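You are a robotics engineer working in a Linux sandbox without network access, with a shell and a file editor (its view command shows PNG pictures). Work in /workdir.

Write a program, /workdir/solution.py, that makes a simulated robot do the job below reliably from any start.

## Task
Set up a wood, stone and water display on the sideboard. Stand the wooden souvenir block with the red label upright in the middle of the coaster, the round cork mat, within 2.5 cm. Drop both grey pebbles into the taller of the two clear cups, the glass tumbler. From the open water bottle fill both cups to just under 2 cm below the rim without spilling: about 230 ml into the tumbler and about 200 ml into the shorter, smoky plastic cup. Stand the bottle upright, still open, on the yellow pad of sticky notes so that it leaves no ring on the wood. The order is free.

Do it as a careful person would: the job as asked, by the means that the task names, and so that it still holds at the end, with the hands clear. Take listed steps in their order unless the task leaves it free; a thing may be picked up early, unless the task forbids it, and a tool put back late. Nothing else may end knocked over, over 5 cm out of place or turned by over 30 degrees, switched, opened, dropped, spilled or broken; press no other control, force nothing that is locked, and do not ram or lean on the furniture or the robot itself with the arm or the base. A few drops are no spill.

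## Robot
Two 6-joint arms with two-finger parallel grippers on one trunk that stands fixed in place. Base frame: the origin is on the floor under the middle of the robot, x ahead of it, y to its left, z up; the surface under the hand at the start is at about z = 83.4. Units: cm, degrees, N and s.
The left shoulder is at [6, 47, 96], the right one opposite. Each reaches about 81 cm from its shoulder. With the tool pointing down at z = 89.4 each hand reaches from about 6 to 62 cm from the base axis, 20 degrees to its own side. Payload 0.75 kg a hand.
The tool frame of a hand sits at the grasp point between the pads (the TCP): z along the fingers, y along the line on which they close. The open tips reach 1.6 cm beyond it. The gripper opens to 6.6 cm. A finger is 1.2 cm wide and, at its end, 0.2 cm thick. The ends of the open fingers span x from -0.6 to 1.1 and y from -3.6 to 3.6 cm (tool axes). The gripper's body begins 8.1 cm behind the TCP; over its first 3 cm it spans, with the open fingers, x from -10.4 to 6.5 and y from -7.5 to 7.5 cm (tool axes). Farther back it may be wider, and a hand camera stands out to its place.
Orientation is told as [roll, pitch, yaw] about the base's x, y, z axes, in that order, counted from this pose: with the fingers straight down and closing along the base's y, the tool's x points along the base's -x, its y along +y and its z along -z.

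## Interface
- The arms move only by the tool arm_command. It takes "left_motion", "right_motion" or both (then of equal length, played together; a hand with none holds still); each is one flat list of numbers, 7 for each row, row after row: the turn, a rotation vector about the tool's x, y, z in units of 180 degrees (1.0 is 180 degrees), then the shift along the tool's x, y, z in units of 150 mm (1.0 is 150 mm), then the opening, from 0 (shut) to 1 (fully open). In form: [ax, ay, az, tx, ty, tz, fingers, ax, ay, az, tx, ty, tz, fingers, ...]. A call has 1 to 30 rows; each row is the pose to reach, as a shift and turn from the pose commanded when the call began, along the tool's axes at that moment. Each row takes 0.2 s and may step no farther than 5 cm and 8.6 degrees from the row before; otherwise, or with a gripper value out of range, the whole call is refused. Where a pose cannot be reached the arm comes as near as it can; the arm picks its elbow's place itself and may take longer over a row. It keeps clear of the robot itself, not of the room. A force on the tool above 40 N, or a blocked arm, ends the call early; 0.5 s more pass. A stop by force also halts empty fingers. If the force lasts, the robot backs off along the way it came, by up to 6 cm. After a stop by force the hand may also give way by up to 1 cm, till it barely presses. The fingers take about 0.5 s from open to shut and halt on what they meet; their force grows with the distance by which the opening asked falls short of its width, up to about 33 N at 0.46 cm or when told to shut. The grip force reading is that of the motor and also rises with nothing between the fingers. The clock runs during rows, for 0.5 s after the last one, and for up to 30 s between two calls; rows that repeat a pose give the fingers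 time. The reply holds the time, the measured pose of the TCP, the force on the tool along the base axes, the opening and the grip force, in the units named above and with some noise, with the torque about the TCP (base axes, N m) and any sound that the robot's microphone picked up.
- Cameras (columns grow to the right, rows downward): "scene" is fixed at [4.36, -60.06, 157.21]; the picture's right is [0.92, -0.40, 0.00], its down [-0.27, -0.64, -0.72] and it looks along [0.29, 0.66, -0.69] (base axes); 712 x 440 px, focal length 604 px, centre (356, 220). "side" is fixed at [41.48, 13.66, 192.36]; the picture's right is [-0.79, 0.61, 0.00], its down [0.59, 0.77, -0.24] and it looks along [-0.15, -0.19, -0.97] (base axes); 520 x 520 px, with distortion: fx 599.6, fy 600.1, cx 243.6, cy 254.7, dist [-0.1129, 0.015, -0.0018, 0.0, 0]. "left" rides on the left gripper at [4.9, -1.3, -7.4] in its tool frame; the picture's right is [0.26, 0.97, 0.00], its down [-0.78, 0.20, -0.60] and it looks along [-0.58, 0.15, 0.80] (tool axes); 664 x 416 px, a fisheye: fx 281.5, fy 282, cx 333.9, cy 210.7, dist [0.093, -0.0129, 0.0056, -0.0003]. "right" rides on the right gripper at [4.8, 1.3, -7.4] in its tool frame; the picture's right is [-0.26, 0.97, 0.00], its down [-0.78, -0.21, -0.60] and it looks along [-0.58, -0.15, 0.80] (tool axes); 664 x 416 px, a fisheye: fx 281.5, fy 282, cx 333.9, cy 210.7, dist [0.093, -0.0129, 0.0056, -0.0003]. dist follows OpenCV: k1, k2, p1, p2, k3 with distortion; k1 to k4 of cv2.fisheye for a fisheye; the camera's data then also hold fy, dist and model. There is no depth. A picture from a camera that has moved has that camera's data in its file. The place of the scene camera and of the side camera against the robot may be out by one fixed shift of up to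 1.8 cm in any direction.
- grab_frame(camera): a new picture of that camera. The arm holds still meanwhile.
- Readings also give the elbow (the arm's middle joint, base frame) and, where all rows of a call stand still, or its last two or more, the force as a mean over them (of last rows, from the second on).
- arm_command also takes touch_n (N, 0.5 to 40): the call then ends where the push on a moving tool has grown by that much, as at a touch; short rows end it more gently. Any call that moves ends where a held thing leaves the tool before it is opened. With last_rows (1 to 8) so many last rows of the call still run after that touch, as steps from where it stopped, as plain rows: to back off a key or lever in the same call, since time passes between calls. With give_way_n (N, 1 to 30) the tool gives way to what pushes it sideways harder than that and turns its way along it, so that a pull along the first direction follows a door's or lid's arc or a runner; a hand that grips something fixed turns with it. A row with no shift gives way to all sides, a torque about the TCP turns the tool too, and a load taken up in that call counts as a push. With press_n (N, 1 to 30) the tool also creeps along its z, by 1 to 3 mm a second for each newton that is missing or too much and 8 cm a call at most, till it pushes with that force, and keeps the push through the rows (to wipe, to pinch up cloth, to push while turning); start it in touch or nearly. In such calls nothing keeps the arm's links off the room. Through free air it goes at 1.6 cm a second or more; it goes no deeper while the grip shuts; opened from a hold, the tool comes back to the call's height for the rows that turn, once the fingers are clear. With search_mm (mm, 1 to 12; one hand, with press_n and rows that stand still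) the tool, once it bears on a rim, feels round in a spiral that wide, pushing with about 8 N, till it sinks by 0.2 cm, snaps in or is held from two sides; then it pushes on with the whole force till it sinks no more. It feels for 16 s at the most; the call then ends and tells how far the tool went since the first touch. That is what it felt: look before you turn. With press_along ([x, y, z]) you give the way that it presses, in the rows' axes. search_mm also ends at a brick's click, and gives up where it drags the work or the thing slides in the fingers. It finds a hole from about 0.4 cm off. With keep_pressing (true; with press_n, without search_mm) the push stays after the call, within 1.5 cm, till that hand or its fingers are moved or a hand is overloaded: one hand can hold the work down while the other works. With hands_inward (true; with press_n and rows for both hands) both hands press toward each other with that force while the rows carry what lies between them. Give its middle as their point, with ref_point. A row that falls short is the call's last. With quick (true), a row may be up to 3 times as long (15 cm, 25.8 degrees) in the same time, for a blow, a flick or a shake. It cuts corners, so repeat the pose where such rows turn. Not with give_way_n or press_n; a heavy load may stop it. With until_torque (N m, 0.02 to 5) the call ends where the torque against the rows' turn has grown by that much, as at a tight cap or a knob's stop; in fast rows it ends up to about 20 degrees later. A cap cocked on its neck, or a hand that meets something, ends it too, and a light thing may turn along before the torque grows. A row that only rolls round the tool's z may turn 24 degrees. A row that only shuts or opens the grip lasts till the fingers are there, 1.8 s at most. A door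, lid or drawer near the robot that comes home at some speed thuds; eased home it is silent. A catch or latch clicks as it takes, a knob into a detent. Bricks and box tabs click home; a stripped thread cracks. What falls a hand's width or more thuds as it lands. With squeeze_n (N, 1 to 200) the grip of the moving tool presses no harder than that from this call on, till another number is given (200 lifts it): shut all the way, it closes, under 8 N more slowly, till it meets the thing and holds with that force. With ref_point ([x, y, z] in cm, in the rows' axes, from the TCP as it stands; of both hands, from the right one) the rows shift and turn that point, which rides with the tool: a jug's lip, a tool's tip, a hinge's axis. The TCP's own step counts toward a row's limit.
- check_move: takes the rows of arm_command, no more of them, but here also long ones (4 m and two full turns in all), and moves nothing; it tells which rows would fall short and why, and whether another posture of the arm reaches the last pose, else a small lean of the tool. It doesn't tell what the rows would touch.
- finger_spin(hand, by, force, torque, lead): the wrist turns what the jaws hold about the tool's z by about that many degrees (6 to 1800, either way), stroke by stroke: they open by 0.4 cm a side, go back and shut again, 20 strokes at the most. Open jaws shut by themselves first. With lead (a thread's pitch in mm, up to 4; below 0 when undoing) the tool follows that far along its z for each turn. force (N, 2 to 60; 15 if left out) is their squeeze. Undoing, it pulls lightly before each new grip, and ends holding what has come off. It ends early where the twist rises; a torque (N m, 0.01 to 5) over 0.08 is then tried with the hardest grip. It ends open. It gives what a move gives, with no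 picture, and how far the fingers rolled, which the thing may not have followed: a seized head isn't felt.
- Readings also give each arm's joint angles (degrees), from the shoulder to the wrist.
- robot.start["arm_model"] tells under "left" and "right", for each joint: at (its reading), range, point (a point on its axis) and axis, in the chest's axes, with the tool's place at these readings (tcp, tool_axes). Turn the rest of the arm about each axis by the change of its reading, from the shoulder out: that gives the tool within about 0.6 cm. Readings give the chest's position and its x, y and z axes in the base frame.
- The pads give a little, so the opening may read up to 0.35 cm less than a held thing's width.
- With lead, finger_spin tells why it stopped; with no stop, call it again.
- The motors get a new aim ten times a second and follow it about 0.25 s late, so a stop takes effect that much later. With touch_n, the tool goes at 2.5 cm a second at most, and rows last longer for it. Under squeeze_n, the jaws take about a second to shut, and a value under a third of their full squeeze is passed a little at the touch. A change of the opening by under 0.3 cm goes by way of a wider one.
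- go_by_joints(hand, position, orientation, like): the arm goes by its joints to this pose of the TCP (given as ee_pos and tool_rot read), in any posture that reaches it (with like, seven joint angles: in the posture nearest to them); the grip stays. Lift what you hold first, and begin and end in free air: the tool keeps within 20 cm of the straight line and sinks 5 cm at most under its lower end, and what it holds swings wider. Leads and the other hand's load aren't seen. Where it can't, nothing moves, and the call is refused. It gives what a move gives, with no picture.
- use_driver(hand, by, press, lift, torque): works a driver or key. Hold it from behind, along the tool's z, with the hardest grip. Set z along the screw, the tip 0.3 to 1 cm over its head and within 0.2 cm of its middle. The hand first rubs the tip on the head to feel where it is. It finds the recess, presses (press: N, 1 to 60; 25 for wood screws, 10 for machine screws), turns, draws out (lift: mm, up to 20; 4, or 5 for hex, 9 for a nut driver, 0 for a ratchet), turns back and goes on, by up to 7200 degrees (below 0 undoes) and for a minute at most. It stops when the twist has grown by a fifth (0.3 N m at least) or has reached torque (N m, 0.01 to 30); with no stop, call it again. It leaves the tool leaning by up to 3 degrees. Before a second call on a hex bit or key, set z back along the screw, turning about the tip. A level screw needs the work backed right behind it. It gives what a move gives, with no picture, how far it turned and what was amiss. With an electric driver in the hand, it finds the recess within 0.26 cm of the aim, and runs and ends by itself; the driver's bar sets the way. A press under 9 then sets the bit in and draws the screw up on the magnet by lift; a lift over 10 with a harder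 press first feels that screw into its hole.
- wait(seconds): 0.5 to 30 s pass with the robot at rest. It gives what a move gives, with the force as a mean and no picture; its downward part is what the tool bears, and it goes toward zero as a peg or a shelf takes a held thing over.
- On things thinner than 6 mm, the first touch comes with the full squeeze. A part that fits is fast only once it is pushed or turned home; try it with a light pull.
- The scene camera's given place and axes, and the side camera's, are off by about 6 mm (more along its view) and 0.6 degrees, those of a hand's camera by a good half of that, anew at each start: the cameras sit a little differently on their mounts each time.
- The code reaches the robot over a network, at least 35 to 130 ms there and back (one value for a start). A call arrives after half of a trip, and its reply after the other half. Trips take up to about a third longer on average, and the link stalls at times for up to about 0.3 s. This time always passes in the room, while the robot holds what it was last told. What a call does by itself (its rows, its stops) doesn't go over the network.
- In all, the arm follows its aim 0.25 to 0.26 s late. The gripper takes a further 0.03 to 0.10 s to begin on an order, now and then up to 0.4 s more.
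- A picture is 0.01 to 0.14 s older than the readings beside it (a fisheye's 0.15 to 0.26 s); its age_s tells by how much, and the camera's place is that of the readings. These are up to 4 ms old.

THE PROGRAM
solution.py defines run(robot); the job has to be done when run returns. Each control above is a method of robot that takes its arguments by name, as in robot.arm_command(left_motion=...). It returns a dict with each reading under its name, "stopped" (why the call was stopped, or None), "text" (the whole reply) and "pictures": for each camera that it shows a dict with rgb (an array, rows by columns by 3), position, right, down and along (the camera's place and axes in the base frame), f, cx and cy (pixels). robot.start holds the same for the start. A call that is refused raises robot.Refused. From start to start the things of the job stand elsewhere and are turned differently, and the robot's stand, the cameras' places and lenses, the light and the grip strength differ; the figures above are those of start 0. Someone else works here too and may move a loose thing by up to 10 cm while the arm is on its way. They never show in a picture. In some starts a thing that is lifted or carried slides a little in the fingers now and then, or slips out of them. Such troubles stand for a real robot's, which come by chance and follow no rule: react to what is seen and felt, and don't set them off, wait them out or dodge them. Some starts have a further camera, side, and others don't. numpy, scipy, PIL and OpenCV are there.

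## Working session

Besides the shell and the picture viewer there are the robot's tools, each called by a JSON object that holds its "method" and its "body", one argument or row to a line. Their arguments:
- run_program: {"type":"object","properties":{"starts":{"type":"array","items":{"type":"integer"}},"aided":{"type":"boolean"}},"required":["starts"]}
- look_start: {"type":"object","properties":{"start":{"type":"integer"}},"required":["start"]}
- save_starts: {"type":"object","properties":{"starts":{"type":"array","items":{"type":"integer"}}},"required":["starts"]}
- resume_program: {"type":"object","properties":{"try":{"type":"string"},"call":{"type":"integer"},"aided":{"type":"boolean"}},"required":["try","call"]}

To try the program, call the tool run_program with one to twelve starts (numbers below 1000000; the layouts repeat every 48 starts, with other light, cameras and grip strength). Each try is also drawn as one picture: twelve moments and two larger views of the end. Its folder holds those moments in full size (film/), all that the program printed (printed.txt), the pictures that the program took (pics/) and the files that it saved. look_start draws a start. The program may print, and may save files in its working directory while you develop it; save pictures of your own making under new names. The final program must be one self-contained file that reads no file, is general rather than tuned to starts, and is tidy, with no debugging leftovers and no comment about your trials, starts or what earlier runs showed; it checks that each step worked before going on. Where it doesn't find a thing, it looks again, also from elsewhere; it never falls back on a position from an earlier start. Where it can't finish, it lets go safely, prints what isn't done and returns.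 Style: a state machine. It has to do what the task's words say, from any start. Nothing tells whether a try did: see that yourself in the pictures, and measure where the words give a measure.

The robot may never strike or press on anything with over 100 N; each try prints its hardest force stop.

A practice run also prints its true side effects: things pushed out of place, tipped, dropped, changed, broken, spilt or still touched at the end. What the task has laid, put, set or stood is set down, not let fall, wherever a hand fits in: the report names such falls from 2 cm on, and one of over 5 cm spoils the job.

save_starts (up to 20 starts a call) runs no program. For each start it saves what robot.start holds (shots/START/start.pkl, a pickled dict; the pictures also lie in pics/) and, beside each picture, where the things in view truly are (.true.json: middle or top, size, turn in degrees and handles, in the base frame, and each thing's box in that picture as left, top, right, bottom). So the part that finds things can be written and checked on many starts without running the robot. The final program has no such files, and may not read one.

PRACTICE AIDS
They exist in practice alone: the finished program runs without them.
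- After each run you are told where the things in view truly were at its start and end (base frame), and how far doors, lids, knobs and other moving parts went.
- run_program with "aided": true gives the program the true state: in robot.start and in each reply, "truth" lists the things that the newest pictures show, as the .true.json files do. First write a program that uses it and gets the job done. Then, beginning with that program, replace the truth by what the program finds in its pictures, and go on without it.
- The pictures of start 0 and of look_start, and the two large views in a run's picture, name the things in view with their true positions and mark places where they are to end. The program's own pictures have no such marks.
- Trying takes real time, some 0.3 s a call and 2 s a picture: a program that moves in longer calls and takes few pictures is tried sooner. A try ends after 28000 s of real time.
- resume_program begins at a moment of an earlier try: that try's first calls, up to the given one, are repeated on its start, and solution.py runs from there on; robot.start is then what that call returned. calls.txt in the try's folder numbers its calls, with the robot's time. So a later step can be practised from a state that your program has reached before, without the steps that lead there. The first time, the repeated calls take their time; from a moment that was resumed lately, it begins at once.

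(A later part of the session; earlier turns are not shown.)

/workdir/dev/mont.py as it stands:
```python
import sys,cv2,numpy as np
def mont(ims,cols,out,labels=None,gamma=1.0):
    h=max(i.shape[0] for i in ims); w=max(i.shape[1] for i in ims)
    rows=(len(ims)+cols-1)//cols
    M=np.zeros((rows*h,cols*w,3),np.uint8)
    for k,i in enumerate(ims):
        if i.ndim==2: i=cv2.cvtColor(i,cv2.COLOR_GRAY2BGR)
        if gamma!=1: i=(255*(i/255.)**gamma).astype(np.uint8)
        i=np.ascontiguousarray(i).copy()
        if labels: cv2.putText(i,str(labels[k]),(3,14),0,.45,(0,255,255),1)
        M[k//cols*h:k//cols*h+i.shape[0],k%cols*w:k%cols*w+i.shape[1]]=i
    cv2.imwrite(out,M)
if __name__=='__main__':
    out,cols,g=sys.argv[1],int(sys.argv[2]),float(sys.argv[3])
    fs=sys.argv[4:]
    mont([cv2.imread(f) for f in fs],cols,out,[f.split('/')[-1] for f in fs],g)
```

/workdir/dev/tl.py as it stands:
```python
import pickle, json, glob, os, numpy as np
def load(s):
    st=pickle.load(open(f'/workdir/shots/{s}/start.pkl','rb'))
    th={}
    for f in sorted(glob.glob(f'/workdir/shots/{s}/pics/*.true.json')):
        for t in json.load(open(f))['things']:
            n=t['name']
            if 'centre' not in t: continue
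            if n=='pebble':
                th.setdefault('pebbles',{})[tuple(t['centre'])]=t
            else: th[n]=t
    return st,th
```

```bash
cd /workdir; cat src/70_choose.py src/30_calib.py dev/wrap.py
```

```text
# ---------------------------------------------------------------- choosing poses

GRASP_HEIGHT, CONE_HEIGHT = 10.0, 16.8
STAND_OFF, HOVER, PEBBLE_OPENING = 8.0, 3.5, 4.6
POUR_TILTS = np.array([45.0, 60.0, 70.0, 80.0, 90.0, 102.0])
BLOCK_ANCHOR = np.array([0.0, -0.4, 0.0])
RIMS = {"tumbler": TUMBLER_RIM, "cup": CUP_RIM}
STAND_YAWS = np.arange(-60, 121, 5.0)


def turning(heading, other):
    """What it costs to swing the hand round the bottle from one heading to another."""
    return (((heading - other + 180) % 360 - 180) / 50) ** 2


class Choice:
    """The cheapest of some candidates, each a row of tool poses, with the values that describe it."""

    def __init__(self, body, obstacles, places, axes, liking, values, bends=(1, -1), near=None):
        rated = [rate(body, obstacles, places, axes, bend) for bend in bends]
        self.costs = np.array([costs for _, costs in rated]) + liking
        if near is not None:
            self.costs += np.array([0.25 * np.linalg.norm(joints[:, 0] - near, axis=1) for joints, _ in rated])
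        which, index = np.unravel_index(np.argmin(self.costs), self.costs.shape)
        self.cost, self.values = float(self.costs[which, index]), values[index]
        self.joints, self.places = rated[which][0][index], places[index]
        self.axes = np.broadcast_to(axes, places.shape + (3,))[index]
        self.headings = np.degrees(np.arctan2(axes[:, 0, 1, 2], axes[:, 0, 0, 2]))

    def costs_from(self, headings):
        """What the choice would cost a hand that comes from each of these headings."""
        return (self.costs.min(0) + turning(self.headings, headings[:, None])).min(1)

    def or_trouble(self, what):
        if self.cost > 100:
            raise Trouble(f"no room to {what}")
        return self


def backed_off(places, axes, *backs):
    """Rows of places that lie so far back along the tool."""
    return places[..., None, :] - np.array(backs)[:, None] * axes[..., None, :, 2]


def viewpoint(hand, name, places, balls, dips, ranges, avoid=(), vague=None):
    """A pose from which a hand's camera has a free sight of a thing, far from the places to avoid."""
    centre = on_table(places[name]) + SHAPES[kind_of(name)].middle
    values = grid(np.arange(-150, 151, 7.5), dips, ranges)
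    axes = tool_axes(values[:, 0], values[:, 1])
    tcp = centre - axes @ hand.mount.place - values[:, 2:] * (axes @ hand.mount.rays(hand.mount.centre - [0, 95]))
    eyes = tcp + axes @ hand.mount.place
    radius = FOOTPRINTS[kind_of(name)]
    marks = np.vstack([centre + dots(radius, 0, 6), on_table(places[name], 1.5) + dots(radius, 0, 6)])
    share = np.linspace(0.12, 0.95, 16)[:, None, None, None]
    others = Obstacles({other: pose for other, pose in places.items() if other != name}, balls)
    hidden = np.clip(0.5 - others.distance(marks + (eyes[:, None] - marks) * share).min(0), 0, 1).mean(1)
    liking = 14 * hidden + 0.12 * (values[:, 2] - ranges[0]) + 0.06 * np.abs(values[:, 1] - dips[0])
    for eye in avoid:
        liking += 6 * np.exp(-(np.linalg.norm(eyes - eye, axis=1) / 12) ** 2)
    return Choice(Body(hand.side, FULL_OPENING), Obstacles(places, balls + [0, 0, 0, 3.0], vague), tcp[:, None],
                  axes[:, None], liking, values, near=hand.joints)


def block_grasps(pose):
    """Tool poses across the block's base or its headstock, with the width that the fingers meet and a cost."""
    grasps = [((0, y, 2.5), dip, 0, 5.0, 0.3 * y + 0.02 * abs(dip - 55)) for y in (1.0, 2.5) for dip in (35, 45, 55, 65)]
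    grasps += [((0, HEADSTOCK_Y, 10.8), dip, roll, 1.0, 3.0) for dip in range(30, 151, 15) for roll in (0, 180)]
    spots, dips, rolls, widths, liking = (np.array(column, float) for column in zip(*grasps))
    spin = about(2, pose[2])
    return on_table(pose) + spots @ spin.T, spin @ tool_axes(-90.0, dips, rolls), widths, liking


def block_set_down(hand, grip, spot, yaw, obstacles, bends):
    """How to turn the block so that the hand can stand it on a spot and leave."""
    yaws = yaw + np.radians(np.arange(-90, 91, 15.0))
    spins = about(2, yaws)
    axes = spins @ grip[1].T
    tcp = spot - spins @ BLOCK_ANCHOR - axes @ grip[0]
    body = Body(hand.side, FULL_OPENING, placed_balls("block", *grip))
    places = np.concatenate([tcp[:, None], backed_off(tcp + UP, axes, STAND_OFF)], 1)
    return Choice(body, obstacles, places, axes[:, None], 1.2 * np.abs(yaws - yaw), yaws, bends)


def block_pick(hand, pose, spot, obstacles):
    """The grasp that suits both the block's place and the spot where it is to stand."""
    places, axes, _, liking = block_grasps(pose)
    corners = on_table(pose) + border(level_corners(2.5, 5, 4)) @ about(2, pose[2]).T
    past_fingers = finger_mask(hand.mount, FULL_OPENING, 4)
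    liking += [10 * (1 - sample(past_fingers, hand.mount.carried(tcp - STAND_OFF * tool[:, 2], tool).pixels(corners)).mean())
               for tcp, tool in zip(places, axes)]
    choices = []
    for bend in (1, -1):
        later = [block_set_down(hand, (tool.T @ (on_table(pose) - tcp), tool.T @ about(2, pose[2])), spot, pose[2],
                                obstacles, (bend,)).cost for tcp, tool in zip(places, axes)]
        rows = np.concatenate([backed_off(places, axes, STAND_OFF, STAND_OFF / 2, 0), places[:, None] + HOVER * UP], 1)
        choices.append(Choice(Body(hand.side, FULL_OPENING), obstacles, rows, axes[:, None], liking + later,
                              np.arange(len(places)), (bend,), hand.joints))
    return min(choices, key=lambda choice: choice.cost)


def pebble_way(origin, axes):
    """Tool places from standing off, down to where the fingertips flank a pebble, and up again with it."""
    tcp = origin - axes @ [0.45, 0, 1.6] + 0.3 * np.linalg.norm(axes[..., :2, 2], axis=-1, keepdims=True) * UP
    return backed_off(tcp, axes, STAND_OFF, 2.5, 0, 0, 0) + np.array([0, 1.0, 1.2, 0, HOVER])[:, None] * UP


def pebble_pick(hand, pose, obstacles):
    values = grid(np.arange(-180, 180, 7.5), [90.0, 80.0, 70.0, 60.0, 50.0, 42.0], [0.0, 180.0])
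    axes = tool_axes(*values.T)
    liking = 0.05 * (90 - values[:, 1]) + (values[:, 2] > 0)
    return Choice(Body(hand.side, PEBBLE_OPENING), obstacles, pebble_way(on_table(pose), axes), axes[:, None], liking,
                  values, near=hand.joints)


def pebble_drop(hand, pose, obstacles):
    values = grid(np.arange(-180, 180, 15.0), [90.0, 80.0, 70.0], [0.0, 180.0])
    axes = tool_axes(*values.T)
    tcp = on_table(pose, TUMBLER_RIM[0] - 0.8) - axes @ [0.45, 0, 0]
    return Choice(Body(hand.side, 3.0), obstacles, backed_off(tcp, axes, STAND_OFF, STAND_OFF / 2, 0), axes[:, None],
                  0.05 * (90 - values[:, 1]), values, (hand.bend,), hand.joints)


def bottle_grip(dip):
    """How the bottle is meant to sit in the fingers."""
    axes = tool_axes(0.0, dip).T
    return axes @ (-GRASP_HEIGHT * UP), axes


def bottle_stand(grip, spot, obstacles, bend, liking=0.0):
    """Tool poses at a bottle that stands on a spot: round its body, round its cone, and standing off."""
    yaws = np.radians(STAND_YAWS)
    axes = about(2, yaws) @ grip[1].T
    tcp = spot - axes @ grip[0]
    cone = tcp + (CONE_HEIGHT - GRASP_HEIGHT) * UP
    back = cone - STAND_OFF * unit(axes[:, :, 2] * [1, 1, 0])
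    return Choice(Body("right", FULL_OPENING), obstacles, np.stack([tcp, cone, back], 1), axes[:, None], liking, yaws, (bend,))


def pouring_poses(grip, name, pose, values, tilts):
    """Tool poses that hold the bottle's lip over a cup. Values: the way of the pour, the hand's turn, extra height."""
    way, swivel, extra = (values[..., k, None] for k in range(3))
    tilt, way = np.radians(tilts), np.radians(way)
    toward = np.stack([np.cos(way), np.sin(way), 0 * way], -1)
    tipping = np.cross(UP, toward) * tilt[:, None]
    bottle = turn(tipping.reshape(-1, 3)).reshape(tipping.shape + (3,)) @ about(2, way + np.radians(swivel))
    height = extra + np.maximum(RIMS[name][0] + 3.2 + 3.8 * np.maximum(np.cos(tilt), 0),
                                BOTTLE_HEIGHT * np.cos(tilt) + 3.2 * np.sin(tilt) + 2.2)
    mouth = on_table(pose) + height[..., None] * UP - toward * (1.1 + MOUTH_RADIUS * np.cos(tilt))[:, None]
    axes = bottle @ grip[1].T
    return mouth - BOTTLE_HEIGHT * bottle[..., 2] - axes @ grip[0], axes


def pour_choice(grip, name, pose, obstacles, bend, avoid=(), heading=None):
    """From where to pour into a cup. The bottle is tipped mostly by rolling the hand, which the pads hold best."""
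    values = grid(np.arange(-180, 180, 7.5), [-115, -102, -90, -78, -65, -52, 52, 65, 78, 90, 102], [0.0, 1.2, 2.5, 4.0])
    places, axes = pouring_poses(grip, name, pose, values, POUR_TILTS)
    body = Body("right", 6.0, placed_balls("bottle", *grip))
    liking = 0.5 * values[:, 2] + ((np.abs(values[:, 1]) - 90) / 22) ** 2
    if heading is not None:
        liking += turning(values[:, 0] + values[:, 1], heading)
    for way in avoid:
        liking += 200 * (np.abs((values[:, 0] - way + 180) % 360 - 180) < 20)
    return Choice(body, obstacles, places, axes, liking, values, (bend,))
# ---------------------------------------------------------------- views and the arms' calibration

class View:
    """A picture of a hand's camera, with the joint angles at which it was taken."""

    def __init__(self, side, joints, mount, rgb, mask):
        self.side, self.joints, self.mount, self.rgb, self.mask = side, joints, mount, rgb, mask
        self.tensor = edge_tensor(log_colours(rgb)) * mask[..., None]
        self.colours = cv2.GaussianBlur(log_colours(rgb), (0, 0), 1.2)
        grey = cv2.GaussianBlur(log_colours(rgb.mean(2)), (0, 0), 0.6)
        self.grey = np.clip((grey - np.log(14.0)) * 86, 0, 255).astype(np.uint8)
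        self.fields = {}
        self.locate(np.zeros(6))

    def locate(self, offsets):
        self.tcp, self.tool, _ = forward(self.side, self.joints + offsets)
        self.camera = self.mount.carried(self.tcp, self.tool)

    def field(self, spread):
        if spread not in self.fields:
            self.fields[spread] = edge_field(self.tensor, spread, 0.012) * self.mask[..., None]
        return self.fields[spread]

    def shows(self, uv):
        return sample(self.mask, uv) > 0

    def within(self, origin, axes):
        """This view as if a frame at this pose lay on the sideboard at x = y = 0."""
        other = copy.copy(self)
        other.camera = self.camera.posed(TABLE * UP + (self.camera.place - origin) @ axes, axes.T @ self.camera.axes)
        return other

    def hiding(self, name, origin, axes):
        """This view without the part that a thing at a pose covers."""
        other = copy.copy(self)
        other.mask = self.mask.copy()
        for x, y, half_x, half_y, radius, bottom, top in SOLIDS[name]:
            corners = np.array(level_corners(half_x, half_y, 0))[:, None] + dots(radius + 0.3, 0) + [x, y, 0]
            skin = corners.reshape(-1, 1, 3) + np.linspace(max(bottom, 0), top, 6)[:, None] * UP
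            cv2.fillConvexPoly(other.mask, cv2.convexHull(self.camera.pixels(origin + skin.reshape(-1, 3) @ axes.T).astype(np.int32)), 0)
        return other

    def features(self):
        """Rays in the camera's axes and descriptors of the picture's distinct spots."""
        sift = cv2.SIFT_create(1500, 3, 0.015, 10)
        spots, looks = sift.detectAndCompute(self.grey, cv2.erode(self.mask, None, iterations=2))
        if len(spots) < 2:
            return np.zeros((2, 3)), np.zeros((2, 128))
        rays = self.camera.rays([spot.pt for spot in spots]) @ self.camera.axes
        return rays, np.sqrt(looks / looks.sum(1, keepdims=True))


def ray_gaps(place_a, rays_a, place_b, rays_b):
    """The angle by which two cameras' rays miss each other."""
    base = unit(place_b - place_a)
    levers = np.sqrt((np.cross(rays_a, base) ** 2 + np.cross(rays_b, base) ** 2).sum(-1))
    return (np.cross(rays_a, rays_b) * base).sum(-1) / (levers + 1e-9)


def matched_rays(views):
    """Spots that two views share: the views' numbers and the rays in their cameras' axes."""
    features, found = [view.features() for view in views], []
    for i, j in itertools.combinations(range(len(views)), 2):
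        a, b = views[i].camera, views[j].camera
        if not 4 < np.linalg.norm(a.place - b.place) < 36:
            continue
        unlike = np.sqrt(np.maximum(2 - 2 * features[i][1] @ features[j][1].T, 0))
        partner, nearest = unlike.argmin(1), np.partition(unlike, 1, axis=1)
        good = (nearest[:, 0] < 0.8 * nearest[:, 1]) & (unlike.argmin(0)[partner] == np.arange(len(partner)))
        rays_a, rays_b = features[i][0][good], features[j][0][partner[good]]
        world_a, world_b = rays_a @ a.axes.T, rays_b @ b.axes.T
        good = (np.abs(ray_gaps(a.place, world_a, b.place, world_b)) < 0.1) & ((rays_a * rays_b).sum(1) < 0.998)
        found.append((np.full(good.sum(), i), np.full(good.sum(), j), rays_a[good], rays_b[good]))
    return [np.concatenate(column) for column in zip(*found)]


def calibrate_arms(views):
    """Each arm's true joint angles less its readings, from the spots that its views share. Places the views too."""
    first, second, rays_a, rays_b = matched_rays(views)
    offset_doubt = np.radians([1.0, 1.0, 1.0, 2.0, 2.0, 2.5])
    nudge_doubt = np.r_[np.radians([0.4] * 3), [0.2] * 3]
    sides = np.array([view.side for view in views])
    joints = np.array([view.joints for view in views])
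    mount_places = np.array([view.mount.place for view in views])
    mount_axes = np.array([view.mount.axes for view in views])

    def cameras(x):
        tcp, tool = np.zeros((len(views), 3)), np.zeros((len(views), 3, 3))
        for side, offsets in zip(SHOULDERS, x[:12].reshape(2, 6) * offset_doubt):
            tcp[sides == side], tool[sides == side], _ = forward(side, joints[sides == side] + offsets)
        nudges = x[12:].reshape(-1, 6) * nudge_doubt
        tool = turn(nudges[:, :3]) @ tool
        return tcp + nudges[:, 3:] + np.einsum("nij,nj->ni", tool, mount_places), tool @ mount_axes

    def misfit(x, noise):
        places, axes = cameras(x)
        gaps = ray_gaps(places[first], np.einsum("nij,nj->ni", axes[first], rays_a),
                        places[second], np.einsum("nij,nj->ni", axes[second], rays_b)) / noise
        return np.r_[0.7 * gaps / np.sqrt(1 + gaps ** 2 / 4), x]

    x = np.zeros(12 + 6 * len(views))
    for noise in (0.02, 0.008, 0.003, 0.002):
        x = least_squares(misfit, x, args=(noise,), max_nfev=12).x
    offsets = dict(zip(SHOULDERS, x[:12].reshape(2, 6) * offset_doubt))
    for view, place, axes in zip(views, *cameras(x)):
        view.locate(offsets[view.side])
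        view.camera = view.camera.posed(place, axes)
    return offsets


# ======== DEV WRAPPER (not part of the final program)
import pickle, time, traceback
np.set_printoptions(precision=2, suppress=True, linewidth=200)
LOG = dict(views=[], events=[], moves=[])
DEV = dict(state=None, truth=None, job=None, calls=0, last={})
TRUE_NAMES = {'block': 'wooden souvenir block', 'bottle': 'water bottle', 'cup': 'clear pen cup', 'pad': 'sticky notes', 'trophy': 'brass trophy', 'chest': 'keepsake chest'}
def _out(*a):
    with open('dev.txt', 'a') as f: print('%3d %5.1f' % (DEV['calls'], max(h.time for h in DEV['job'].hands) if DEV['job'] else 0), *a, file=f)
def _true(name, near):
    c = [t for t in DEV['truth'] or [] if t['name'] == TRUE_NAMES.get(name, kind_of(name)) and 'centre' in t]
    if not c: return None
    t = min(c, key=lambda t: flat_distance(t['centre'], near)); p = np.array(t['centre'][:2] + [t['foot_top_z'][0]], float)
    if name == 'block': p += about(2, np.radians(t['yaw'] + 90)) @ [0, .9, 0]
    return p, t
class _Robot:
    def __init__(s, r): s.r = r; s.start = r.start; s.Refused = r.Refused; DEV['truth'] = r.start.get('truth')
    def __getattr__(s, n):
        def call(**k):
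            rep = getattr(s.r, n)(**k); DEV['calls'] += 1
            if n == 'grab_frame':
                DEV['truth'] = rep.get('truth'); DEV['pic'] = DEV.get('pic', -1) + 1
                for t in DEV['truth'] or []:
                    if 'size' in t and 'centre' in t:
                        key = t['name'] + str(round(max(t['size'][:2]), 0) if t['name'] == 'pebble' else ''); old = DEV['last'].get(key)
                        held = any(h.load and TRUE_NAMES.get(h.load, kind_of(h.load)) == t['name'] for h in DEV['job'].hands)
                        if old and not held and np.linalg.norm(np.subtract(old, t['centre'])) > .25: _out('   TRUTH MOVED', key, old, '->', t['centre'], 'tilt', t['tilt'])
                        DEV['last'][key] = t['centre']
            else:
                extra = [l for l in rep['text'].split('\n') if l.strip() and not l.startswith(('left_', 'right_', 'chest', 't:', 'right joints', 'left joints'))]
                if extra or rep['stopped']: _out('   TEXT', rep['stopped'], extra)
            return rep
        return call
def _wrap(cls, name, after=None, before=None):
    f = getattr(cls, name)
    def g(*a, **k):
        if before: before(*a, **k)
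        r = f(*a, **k)
        if after: after(r, *a, **k)
        return r
    g.__name__ = name; setattr(cls, name, g)
def _state(n):
    def b(job): DEV['state'] = n; DEV['job'] = job; _out('==', n, job.task)
    _wrap(Job, n, before=b)
for _n in 'survey recover pick_block place_block pick_pebble drop_pebble check_pebble pick_bottle aim_bottle pour check_level place_bottle check_stand put_back finish'.split():
    if hasattr(Job, _n): _state(_n)
def _view(v, hand, pic):
    job = DEV['job']; v.number = len(LOG['views']); DEV['views'] = DEV.get('views', []) + [v] if DEV['state'] == 'survey' else DEV.get('views', [])
    LOG['views'].append(dict(side=v.side, joints=v.joints, mount=dict(v.mount.__dict__), width=hand.width, offsets=hand.offsets.copy(), pic=DEV.get('pic', -1), state=DEV['state'], task=job.task,
        truth=DEV['truth'], places={k: p.copy() for k, p in job.scene.places.items()}, t=max(h.time for h in job.hands), call=DEV['calls'], loads={h.side: (h.load, h.grip, h.joints) for h in job.hands}))
_wrap(Hand, 'view_of', _view)
def _survey(r, S, views):
    DEV.pop('found')
    for v in views: LOG['views'][v.number].update(place=v.camera.place, axes=v.camera.axes)
    o = ''
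    for n, p in S.places.items():
        t = [e for w in LOG['views'] for e in w['truth'] or []]; keep = DEV['truth']; DEV['truth'] = t; t = _true(n, p); DEV['truth'] = keep
        o += ' %s %.2f%s' % (n, SHAPES[kind_of(n)].likeness(views, p[None], .16)[0], (p[:2] - t[0][:2]).round(1) if t else '@%s' % p[:2].round(1))
    _out('  ', o[:170]); _out('  ', o[170:]); _out('   offsets', [np.degrees(h.offsets).round(1) for h in DEV['job'].hands])
_wrap(Scene, 'survey', _survey)
_wrap(Scene, 'candidates', lambda r, *a, **k: DEV.update(found=(DEV.get('found', '') if DEV['state'] != 'survey' else '') + ''.join(' %.2f%s' % (s, p.round(1)) for s, p in r[:3]) + ';'))
def _spot(r, S, name, view):
    t = _true(name, S.places[name]); LOG['events'].append(dict(kind='spot', name=name, view=view.number, result=r))
    _out('   spot', name, 'v%d' % view.number, view.side, 'range %.0f' % np.linalg.norm(view.camera.place - on_table(S.places[name])), 'scores', np.array(DEV['scores'][-3:]),
         *(('err', r[0] - t[0]) if r and t else ('at', r[0], 'by', r[0] - S.frame(name)[0]) if r else ('NONE',)), *(('yaw %.0f tilt %.1f' % (heading_of(r[1][:, 0]), tilt_of(r[1])),) if r else ()))
_wrap(Shape, 'likeness', lambda r, *a, **k: DEV.update(scores=DEV.get('scores', [])[-4:] + [r[0]]) if len(r) == 1 else None)
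def _refind(r, S, name, views, reach, **k):
    t = _true(name, S.places[name]); _out('   refind', name, [v.number for v in views], DEV.pop('found'), '->', S.places[name], 'truth', t and t[0])
_wrap(Scene, 'refind', _refind)
_wrap(Scene, 'spot', _spot)
def _cmd(hand, *a, **k): pass
_command = Hand.command
def command(hand, aims, **k):
    try: return _command(hand, aims, **k)
    finally: LOG['moves'].append(dict(side=hand.side, call=DEV['calls'], t=hand.time, state=DEV['state'], aim=hand.aim.copy(), readings=hand.readings.copy(), target=hand.target.copy(), offsets=hand.offsets.copy(), width=hand.width, force=hand.force, rows=len(aims)))
Hand.command = command
def _err(hand): return 'err %s %.1fdeg F %s w %.2f' % (hand.pose[0] - hand.goal[0], np.degrees(np.linalg.norm(turn_of(hand.pose[1] @ hand.goal[1].T))), hand.force.round(0), hand.width)
for _n in ('touch_down', 'grasp', 'release'):
    _wrap(Hand, _n, lambda r, hand, *a, _n=_n, **k: _out('  ', _n, hand.side, _err(hand), *(('above %s' % (hand.pose[0] - a[0]),) if _n == 'touch_down' else ())))
def _held(r, hand, view):
    g, s = DEV['grip'], hand.grip; o, ax = hand.held_pose(); t = _true(hand.load, o); mid = o + ax @ ([0, 0, 10.65] if hand.load == 'bottle' else [0, -.9, 6.25])
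    LOG['events'].append(dict(kind='held', name=hand.load, view=view.number, grip=g, seen=s, frame=(o, ax)))
    _out('   held v%d' % view.number, np.array(DEV['scores'][-4:]), 'change', g[1].T @ (s[0] - g[0]), np.degrees(turn_of(g[1].T @ s[1])).round(1), 'tilt %.1f' % tilt_of(ax), 'w %.2f' % hand.width, *(('true tilt', t[1]['tilt'], 'centre err', mid - t[1]['centre']) if t else ()))
_wrap(Hand, 'check_grip', _held, lambda hand, view: DEV.update(grip=hand.grip))
_wrap(Scene, 'pebbles_inside', lambda r, S, view: _out('   inside v%d' % view.number, r))
def _gauge(r, G, name, view, origin, axes): LOG['events'].append(dict(kind='gauge', name=name, view=view.number, origin=origin, axes=axes))
_wrap(Gauge, '__init__', _gauge)
def _weigh(r, W, name, levels, scores, calm):
    h = DEV['job'].right; t = _true('bottle', h.pose[0])
    _out('   level v%d' % (len(LOG['views']) - 1), 'tilt %.1f' % tilt_of(h.held_pose()[1]), t[1]['tilt'] if t else '', 'peak %.2f (%.2f)' % (levels[np.argmax(scores)], scores.max()), 'est %.2f+-%.2f' % (level_of(name, np.median(W.poured[name])), level_of(name, W.poured[name]).std()), 'bias %.1f ease %.0f content %.0f' % (W.bias.mean(), W.ease.mean(), W.content.mean()), 'prior %.2f' % DEV['prior'], 'calm' if calm else '')
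    LOG['events'].append(dict(kind='weigh', name=name, view=len(LOG['views']) - 1))
_wrap(Water, 'weigh', _weigh, lambda W, name, *a, **k: DEV.update(prior=level_of(name, np.median(W.poured[name]))))
_wrap(Water, 'run', lambda r, W, name, *a: LOG['events'].append(dict(kind='run', name=name, args=a, t=DEV['job'].right.time)))
_or = Choice.or_trouble
def or_trouble(c, what): _out('   choice', what, 'cost %.1f' % c.cost, np.round(c.values, 2), 'q', np.degrees(c.joints[0]).round(0)); return _or(c, what)
Choice.or_trouble = or_trouble
_print = print
def print(*a, **k):
    _print(*a, **k)
    if 'file' not in k: _out('!!', *a)
def run(robot):
    t0 = time.time()
    try: Job(_Robot(robot)).run()
    except Exception: print(traceback.format_exc())
    finally:
        pickle.dump(LOG, open('log.pkl', 'wb')); _out('real %.0f s, cpu %.0f s, pictures %d' % (time.time() - t0, time.process_time(), len(LOG['views'])))
```

```bash
cd /workdir; cat src/50_plan.py; cat dev/lib.py
```

```text
# ---------------------------------------------------------------- obstacles and routes

class Trouble(Exception):
    """A step did not work as it should."""


def prism(x=0.0, y=0.0, half_x=0.0, half_y=0.0, radius=0.0, top=0.0, bottom=-99.0):
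    """An upright solid over a rectangle that is widened by a radius."""
    return [x, y, half_x, half_y, radius, bottom, top]


SOLIDS = {
    "coaster": [prism(radius=5.0, top=COASTER_HEIGHT)],
    "pad": [prism(half_x=3.8, half_y=3.8, top=PAD_HEIGHT)],
    "lid": [prism(radius=1.6, top=1.3)],
    "pebble": [prism(radius=1.3, top=PEBBLE_HEIGHT)],
    "block": [prism(half_x=2.5, half_y=5.0, top=4.0), prism(y=0.9, half_y=2.0, radius=0.5, bottom=4.0, top=8.6),
              prism(y=HEADSTOCK_Y, half_y=2.3, radius=0.6, bottom=4.0, top=12.5)],
    "tumbler": [prism(radius=4.0, top=TUMBLER_RIM[0])],
    "cup": [prism(radius=3.8, top=CUP_RIM[0])],
    "bottle": [prism(radius=3.2, top=15.0), prism(radius=2.6, bottom=10.0, top=17.5),
               prism(radius=1.8, bottom=10.0, top=BOTTLE_HEIGHT)],
    "trophy": [prism(radius=3.0, top=3.5), prism(radius=2.0, top=19.4)],
    # The chest, its knobs, the lens and the body of the camera on it, and the room of the ship beside it.
    "chest": [prism(half_x=6.9, half_y=11.2, top=12.6), prism(x=-7.4, half_y=3.0, radius=1.1, top=10.0),
              prism(x=-4.0, y=-5.4, half_x=3.9, half_y=3.6, top=20.0),
              prism(x=0.5, y=-4.4, half_x=3.5, half_y=6.5, top=22.7),
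              prism(y=26.0, half_x=7.0, half_y=12.0, top=41.0), prism(y=48.0, half_x=12.6, half_y=24.0, top=41.0)],
    # The wall behind the sideboard's back edge, and the picture that hangs on it.
    "wall": [prism(x=51.0, half_x=50.0, half_y=200.0, top=200.0),
             prism(x=47.0, half_x=50.0, half_y=200.0, bottom=32.0, top=200.0)],
    "lamp": [prism(x=4.0, half_x=7.0, radius=1.5, top=200.0)],
}

# Balls (x, y, z, radius in tool axes) that fill a held thing, in its own frame.
BOTTLE_BALLS = np.array([(0, 0, 3.2, 3.2), (0, 0, 6.5, 3.3), (0, 0, 10, 3.3), (0, 0, 13.2, 3.2), (0, 0, 16.2, 2.3),
                         (0, 0, 18.3, 1.6), (0, 0, 20.1, 1.6)] + [(*p[:2], 1.0, 1.0) for p in dots(2.3, 0, 8)])
BLOCK_BALLS = np.array([(x, y, z, 1.1) for x in (-1.6, 1.6) for y in (-4.1, 0, 4.1) for z in (1.1, 3.0)]
                       + [(0, HEADSTOCK_Y + y, 10.5, 2.0) for y in (-1.3, 1.3)] + [(0, 0.9, 6.3, 2.4)])
NO_BALLS = np.zeros((0, 4))
LOAD_BALLS = {"bottle": BOTTLE_BALLS, "block": BLOCK_BALLS}


def placed_balls(name, origin, axes):
    balls = LOAD_BALLS.get(name, NO_BALLS)
    return np.c_[origin + balls[:, :3] @ axes.T, balls[:, 3]]


def gripper_balls(side, opening):
    """Balls in tool axes that fill a hand: the two fingertips first."""
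    fingers = [(x, way * (opening / 2 + y), z, r) for x, y, z, r in
               ((0.45, 0.2, 1.0, 0.7), (0.3, 0.6, -0.8, 1.1), (0, 1.2, -3.0, 1.7), (0, 1.5, -5.6, 2.4)) for way in (-1, 1)]
    rail = [(x, y, -9.1, 1.7) for x in (-1.3, 1.3) for y in (-6.0, -3.0, 0, 3.0, 6.0)]
    lens = 1.3 if side == "right" else -1.3
    rest = [(-8.7, 0, -11.5, 3.0), (-4.5, 0, -11.5, 2.5), (4.7, lens, -8.8, 2.2),
            (0, 0, -13.0, 3.6), (0, 0, -16.5, 3.6), (0, 0, -WRIST_TO_TCP, 4.0)]
    return np.array(fingers + rail + rest)


class Body:
    """An arm with its hand and load as balls. Fingertips and load may come down to the sideboard."""

    def __init__(self, side, opening, load=NO_BALLS):
        hand = gripper_balls(side, opening)
        self.side, self.balls = side, np.vstack([hand, load])
        self.shares = np.linspace(0.15, 1, 7)[:, None]
        self.radii = np.r_[self.balls[:, 3], np.linspace(3.8, 5.5, 7), [5.0] * 3]
        self.leeway = np.zeros(len(self.radii))
        self.leeway[:4], self.leeway[len(hand):len(self.balls)] = 3.0, 1.0

    def centres(self, joints):
        tcp, axes, elbow = forward(self.side, joints)
        hand = tcp[..., None, :] + self.balls[:, :3] @ np.swapaxes(axes, -1, -2)
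        wrist, elbow = (tcp - WRIST_TO_TCP * axes[..., 2])[..., None, :], elbow[..., None, :]
        upper = elbow + (SHOULDERS[self.side] - elbow) * np.array([[0.25], [0.5], [0.75]])
        return np.concatenate([hand, wrist + (elbow - wrist) * self.shares, upper], -2)

    def room(self, joints):
        """The balls that the arm fills at one posture or at several."""
        centres = self.centres(joints)
        return np.c_[centres.reshape(-1, 3), np.resize(self.radii, centres.shape[:-1]).ravel()]


class Obstacles:
    """The known things as solids, and balls that stand for the other arm. A vague thing may be anywhere near."""

    def __init__(self, places, balls=NO_BALLS, vague=None):
        self.solids, self.balls = [], balls
        self.front = places["wall"][0] - TABLE_DEPTH if "wall" in places else 0.0
        for name, (x, y, yaw) in places.items():
            cos, sin = np.cos(yaw), np.sin(yaw)
            for dx, dy, half_x, half_y, radius, bottom, top in SOLIDS[kind_of(name)]:
                self.solids.append((x + cos * dx - sin * dy, y + sin * dx + cos * dy, cos, sin, half_x, half_y,
                                    radius + 10.0 * (name == vague), bottom, top))

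    def distance(self, points):
        x, y, z = np.moveaxis(np.asarray(points - TABLE * UP, np.float32), -1, 0).copy()
        nearest = np.full(x.shape, 99.0, np.float32)
        for cx, cy, cos, sin, half_x, half_y, radius, bottom, top in np.array(self.solids, np.float32):
            u = np.abs((x - cx) * cos + (y - cy) * sin) - half_x
            v = np.abs((y - cy) * cos - (x - cx) * sin) - half_y
            flat = np.hypot(np.maximum(u, 0), np.maximum(v, 0)) + np.minimum(np.maximum(u, v), 0) - radius
            upright = np.maximum(z - top, bottom - z)
            nearest = np.minimum(nearest, np.hypot(np.maximum(flat, 0), np.maximum(upright, 0))
                                 + np.minimum(np.maximum(flat, upright), 0))
        for bx, by, bz, radius in np.array(self.balls - [0, 0, TABLE, 0], np.float32):
            nearest = np.minimum(nearest, np.sqrt((x - bx) ** 2 + (y - by) ** 2 + (z - bz) ** 2) - radius)
        return nearest

    def gap(self, body, joints):
        """How far an arm stays from everything."""
        centres = body.centres(joints)
        return (np.minimum(self.distance(centres), centres[..., 2] - TABLE + body.leeway) - body.radii).min(-1)

    def exposure(self, points):
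        """How bad it would be to lose a thing at these points: worse high up and past the sideboard's front edge."""
        return 0.05 * np.maximum(points[..., 2] - TABLE - 12, 0) + 0.3 * np.clip(self.front + 4 - points[..., 0], 0, 8)


def kind_of(name):
    return name.split()[0]


def strain(gap, spare, wanted=3.0):
    """What a pose costs by being near to things or to the arm's limits; over 100 where it will not do."""
    return (np.maximum(wanted - gap, 0) ** 2 + 30 * np.maximum(0.8 - gap, 0) + 100 * (gap < 0.1)
            + np.maximum(14 - spare, 0) ** 2 / 25 + 1000 * (spare < 2))


def jumps(joints):
    """Whether a joint would have to swing round between poses that follow each other."""
    return (np.abs(np.diff(joints, axis=-2)) > 1.3).any((-1, -2))


def rate(body, obstacles, places, axes, bend):
    """Joint angles and cost of candidates, each a row of tool poses."""
    joints, spare = inverse(body.side, places, np.broadcast_to(axes, places.shape + (3,)), bend)
    costs = np.full(len(joints), 2000.0)
    fine = (spare.min(1) >= 2) & ~jumps(joints)
    if fine.any():
        each = strain(obstacles.gap(body, joints[fine]), spare[fine])
        costs[fine] = 0.7 * each.max(1) + 0.3 * each.mean(1)
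    return joints, costs


class Route:
    """Finds a short and clear way between two states, which solve turns into joint angles and spare degrees."""

    def __init__(self, body, obstacles, ends, solve, jitter, laden):
        self.body, self.obstacles, self.ends, self.solve = body, obstacles, np.array(ends), solve
        self.jitter, self.laden, self.wanted_gap = jitter, laden, 3.5 if laden else 5.0
        joints, spare = solve(self.ends)
        self.least_gap, self.least_spare = min(*obstacles.gap(body, joints), 0.8) - 0.25, min(*spare, 1.0) - 1

    def judge(self, corners, steps):
        """Cost, joint angles and gaps of ways through rows of corners. A way that will not do costs infinitely."""
        share = (np.arange(steps) / steps)[:, None]
        legs = corners[:, :-1, None] + np.diff(corners, axis=1)[:, :, None] * share
        joints, spare = self.solve(np.concatenate([legs.reshape(len(legs), -1, legs.shape[-1]), corners[:, -1:]], 1))
        tcp, gap = forward(self.body.side, joints)[0], self.obstacles.gap(self.body, joints)
        length = np.linalg.norm(np.diff(tcp, axis=1), axis=2) + 8 * np.linalg.norm(np.diff(joints, axis=1), axis=2)
        toll = 0.3 * np.minimum(strain(gap, spare, self.wanted_gap), 200) + self.laden * self.obstacles.exposure(tcp)
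        fine = (gap.min(1) >= self.least_gap) & (spare.min(1) >= self.least_spare) & ~jumps(joints)
        return np.where(fine, (length * (1 + (toll[:, 1:] + toll[:, :-1]) / 2)).sum(1), np.inf), joints, gap

    def rough(self, scale):
        """The corners of the cheapest way through a net of random states, if there is one."""
        start, goal = self.ends
        draws = start + (goal - start) * (CHANCE.uniform(size=(600, 1)) + CHANCE.normal(0, 0.12, (600, len(start))))
        draws += CHANCE.normal(size=draws.shape) * self.jitter * scale
        joints, spare = self.solve(draws)
        nodes = np.vstack([self.ends, draws[(spare > 4) & (self.obstacles.gap(self.body, joints) > 1.5)][:44]])
        pairs = np.array(list(itertools.combinations(range(len(nodes)), 2)))
        costs = np.zeros((len(nodes), len(nodes)))
        costs[tuple(pairs.T)] = self.judge(nodes[pairs], 12)[0] + 3
        previous, way = dijkstra(costs, directed=False, indices=1, return_predecessors=True)[1], [0]
        while way[-1] > 1 or len(way) == 1:
            way.append(previous[way[-1]])
        return nodes[way] if way[-1] == 1 else None

    def polished(self, corners):
        while len(corners) < 4:
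            corners = np.insert(corners, 1, corners[:2].mean(0), axis=0)
        for scale in (0.6, 0.4, 0.25, 0.15):
            draws = CHANCE.normal(size=(90, *corners.shape)) + CHANCE.normal(size=(90, 1, corners.shape[1]))
            draws[0] = draws[:, 0] = draws[:, -1] = 0
            ways = corners + 0.7 * scale * draws * self.jitter
            corners = ways[np.argmin(self.judge(ways, 12)[0])]
        return corners

    def path(self):
        cost, joints, gap = self.judge(self.ends[None], 90)
        if cost[0] < np.inf and gap.min() >= self.wanted_gap and not self.laden:
            return joints[0]
        for scale in (1.0, 1.8, 1.4, 2.6, 2.0):
            corners = self.rough(scale)
            if corners is not None:
                cost, joints, _ = self.judge(self.polished(corners)[None], 30)
                if cost[0] < np.inf:
                    return joints[0]
        raise Trouble(f"no clear way for the {self.body.side} arm")
import sys,glob,pickle,json,os,time
sys.path.insert(0,'/workdir/dev')
exec(''.join(open(f).read() for f in sorted(glob.glob('/workdir/src/*.py'))))
from mont import mont
from tl import load
np.set_printoptions(precision=2,suppress=True,linewidth=170)
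def reading_axes(a): return Rotation.from_euler('xyz',a,degrees=True).as_matrix()@TOOL_DOWN
def given_mount(st,h):
    C=Camera(st['pictures'][h]); Rt=reading_axes(st[h+'_tool_rot'])
    return C.posed(Rt.T@(C.place-st[h+'_ee_pos']),Rt.T@C.axes)
def load_survey(d):
    rec=pickle.load(open(d+'/rec.pkl','rb')); st=rec[0]
    for h in('left','right'):
        j=json.load(open(f'{d}/pics/000_{h}.json')); j['rgb']=cv2.imread(f'{d}/pics/000_{h}.png')[:,:,::-1]; st['pictures'][h]=j
    return st,rec
def truth_of(s):
    _,th=load(s%48); return th
def draw(im,uv,col=(0,0,255),k=1):
    for u,v in np.reshape(uv,(-1,2)):
        if 0<=(u+.5)*k<im.shape[1]-1 and 0<=(v+.5)*k<im.shape[0]-1: im[int((v+.5)*k),int((u+.5)*k)]=col
def survey_views(d,skip=('rshut','r7','r8','l3','l4')):
    st,rec=load_survey(d); V=[]
    for h in('right','left'):
        m=given_mount(st,h); Ps=[(r['pictures'][h],r['extra']['tag']) for r in rec[1:] if h in r['pictures'] and r['extra']['tag'] not in skip]
        c=calibrate_mount(m,[p['rgb'] for p,_ in Ps[:2]]); mask=finger_mask(c,6.6,4)
        for p,tag in Ps+[(st['pictures'][h],h[0]+'s')]:
            C=Camera(p); Rt=C.axes@m.axes.T; tcp=C.place-Rt@m.place
            v=View(h,inverse(h,tcp,Rt,1)[0],c,np.ascontiguousarray(p['rgb']),mask); v.tag=tag; V.append(v)
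    return V
def ortho(V,P,stat=np.nanmedian):
    import warnings; warnings.simplefilter('ignore'); S=[]
    for v in V:
        uv=v.camera.pixels(P); im=sample(v.rgb[:,:,::-1].astype(np.float32),uv); im[~v.shows(uv)|(np.linalg.norm(P-v.camera.place,axis=-1)>60)]=np.nan; S.append(im)
    return np.nan_to_num(stat(S,0)).astype(np.uint8)
def cached_views(s):
    V=[]
    for side,j,md,rgb,mask,p,a,tag in pickle.load(open(f'/workdir/v/views{s}.pkl','rb')):
        m=Camera.__new__(Camera); m.__dict__.update(md); v=View(side,j,m,rgb,mask); v.camera=v.camera.posed(p,a); v.tag=tag
        v.tool=a@m.axes.T; v.tcp=p-v.tool@m.place; V.append(v)
    return V
LAY=pickle.load(open('/workdir/v/layouts.pkl','rb'))
def ticks(im,k,r0,c0,step=1):
    im=np.ascontiguousarray(im)
    for i in np.arange(r0%(k*step),im.shape[0],k*step):
        for j in np.arange(c0%(k*step),im.shape[1],k*step):
            cv2.circle(im,(int(j),int(i)),1+(i==r0 or j==c0),(0,255,0),-1) if (i==r0 or j==c0 or ((i-r0)%(5*k)==0 and (j-c0)%(5*k)==0)) else im.__setitem__((int(i),int(j)),(0,255,0))
    return im
def true_places(s):
    l=LAY[s%48]; P={n:np.r_[l[n],0] for n in('coaster','tumbler','cup','bottle','pad','lid','chest') if np.isfinite(l[n]).all()}
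    P['block']=np.r_[l['block']+[0,.9],0]; P['pad'][2]=np.radians(l['padyaw']); P['trophy']=np.r_[l['chest']+[-.7,-15.7],0]; P['wall']=np.array([l['chest'][0]+8.3,0,0])
    for i,p in enumerate(l['pebbles']): P[f'pebble {i+1}']=np.r_[p[0],0]
    return P
def wo(P,*n): return {k:v for k,v in P.items() if k not in n}
TRUE_NAMES = {'block': 'wooden souvenir block', 'bottle': 'water bottle', 'cup': 'clear pen cup', 'pad': 'sticky notes', 'trophy': 'brass trophy', 'chest': 'keepsake chest'}
class Run:
    def __init__(s,d):
        s.d=d=glob.glob('/workdir/runs/'+d)[0]; s.log=pickle.load(open(d+'/log.pkl','rb')); s.recs=s.log['views']; s.start=int(d.split('start')[1]); s.name=d.split('/')[-1]
        s.files=[f for f in sorted(glob.glob(d+'/pics/*.png')) if not os.path.basename(f).startswith('000')]; s.events=s.log['events']
    def view(s,i):
        r=s.recs[i]; f=s.files[r['pic']] if r['pic']>=0 else s.d+'/pics/000_%s.png'%r['side']
        m=Camera.__new__(Camera); m.__dict__.update(r['mount'])
        v=View(r['side'],r['joints'],m,np.ascontiguousarray(cv2.imread(f)[:,:,::-1]),finger_mask(m,r['width'],4)); v.locate(r['offsets']); v.rec=r; v.number=i
        if 'place' in r: v.camera=v.camera.posed(r['place'],r['axes']); v.tool=r['axes']@m.axes.T; v.tcp=r['place']-v.tool@m.place
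        return v
    def survey(s): return [s.view(i) for i,r in enumerate(s.recs) if 'place' in r]
def true_frame(v,name,near=None):
    c=[t for t in v.rec['truth'] or [] if t['name']==TRUE_NAMES.get(name,kind_of(name)) and 'centre' in t]
    if not c: return None
    near=v.rec['places'].get(name,c[0]['centre']) if near is None else near
    t=min(c,key=lambda t:flat_distance(t['centre'],near)); p=np.array(t['centre'][:2]+[t['foot_top_z'][0]],float); a=about(2,np.radians(t['yaw']+90*(name=='block')))
    if name=='block': p+=a@[0,.9,0]
    return p,a
def overlay(v,name=None,frame=None,im=None,col=(0,255,0),k=1):
    if im is None:
        im=(255*(v.rgb[:,:,::-1]/255.)**.75).astype(np.uint8); im=cv2.resize(im,None,fx=k,fy=k,interpolation=cv2.INTER_CUBIC)
    if name and frame:
        cam=v.within(*frame).camera; P,T,seen=SHAPES[kind_of(name)].contours(np.zeros((1,3)),cam.place); uv=cam.pixels(P[0][seen[0]])
        for p in uv[v.shows(uv)]: cv2.circle(im,tuple(int((c+.5)*k) for c in p),1,col,-1)
    return im
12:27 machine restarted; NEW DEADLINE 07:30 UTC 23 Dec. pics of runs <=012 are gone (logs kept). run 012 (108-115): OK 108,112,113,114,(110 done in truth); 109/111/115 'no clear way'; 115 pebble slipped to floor
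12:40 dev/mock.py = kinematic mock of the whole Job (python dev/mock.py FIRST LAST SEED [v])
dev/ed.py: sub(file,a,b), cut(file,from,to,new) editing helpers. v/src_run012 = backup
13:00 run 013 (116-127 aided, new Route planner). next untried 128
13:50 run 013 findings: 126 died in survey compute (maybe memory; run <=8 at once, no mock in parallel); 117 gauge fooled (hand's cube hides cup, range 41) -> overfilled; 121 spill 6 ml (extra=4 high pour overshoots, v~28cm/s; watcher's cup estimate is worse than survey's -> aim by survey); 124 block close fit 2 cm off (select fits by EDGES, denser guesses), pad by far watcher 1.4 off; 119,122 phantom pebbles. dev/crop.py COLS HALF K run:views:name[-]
```

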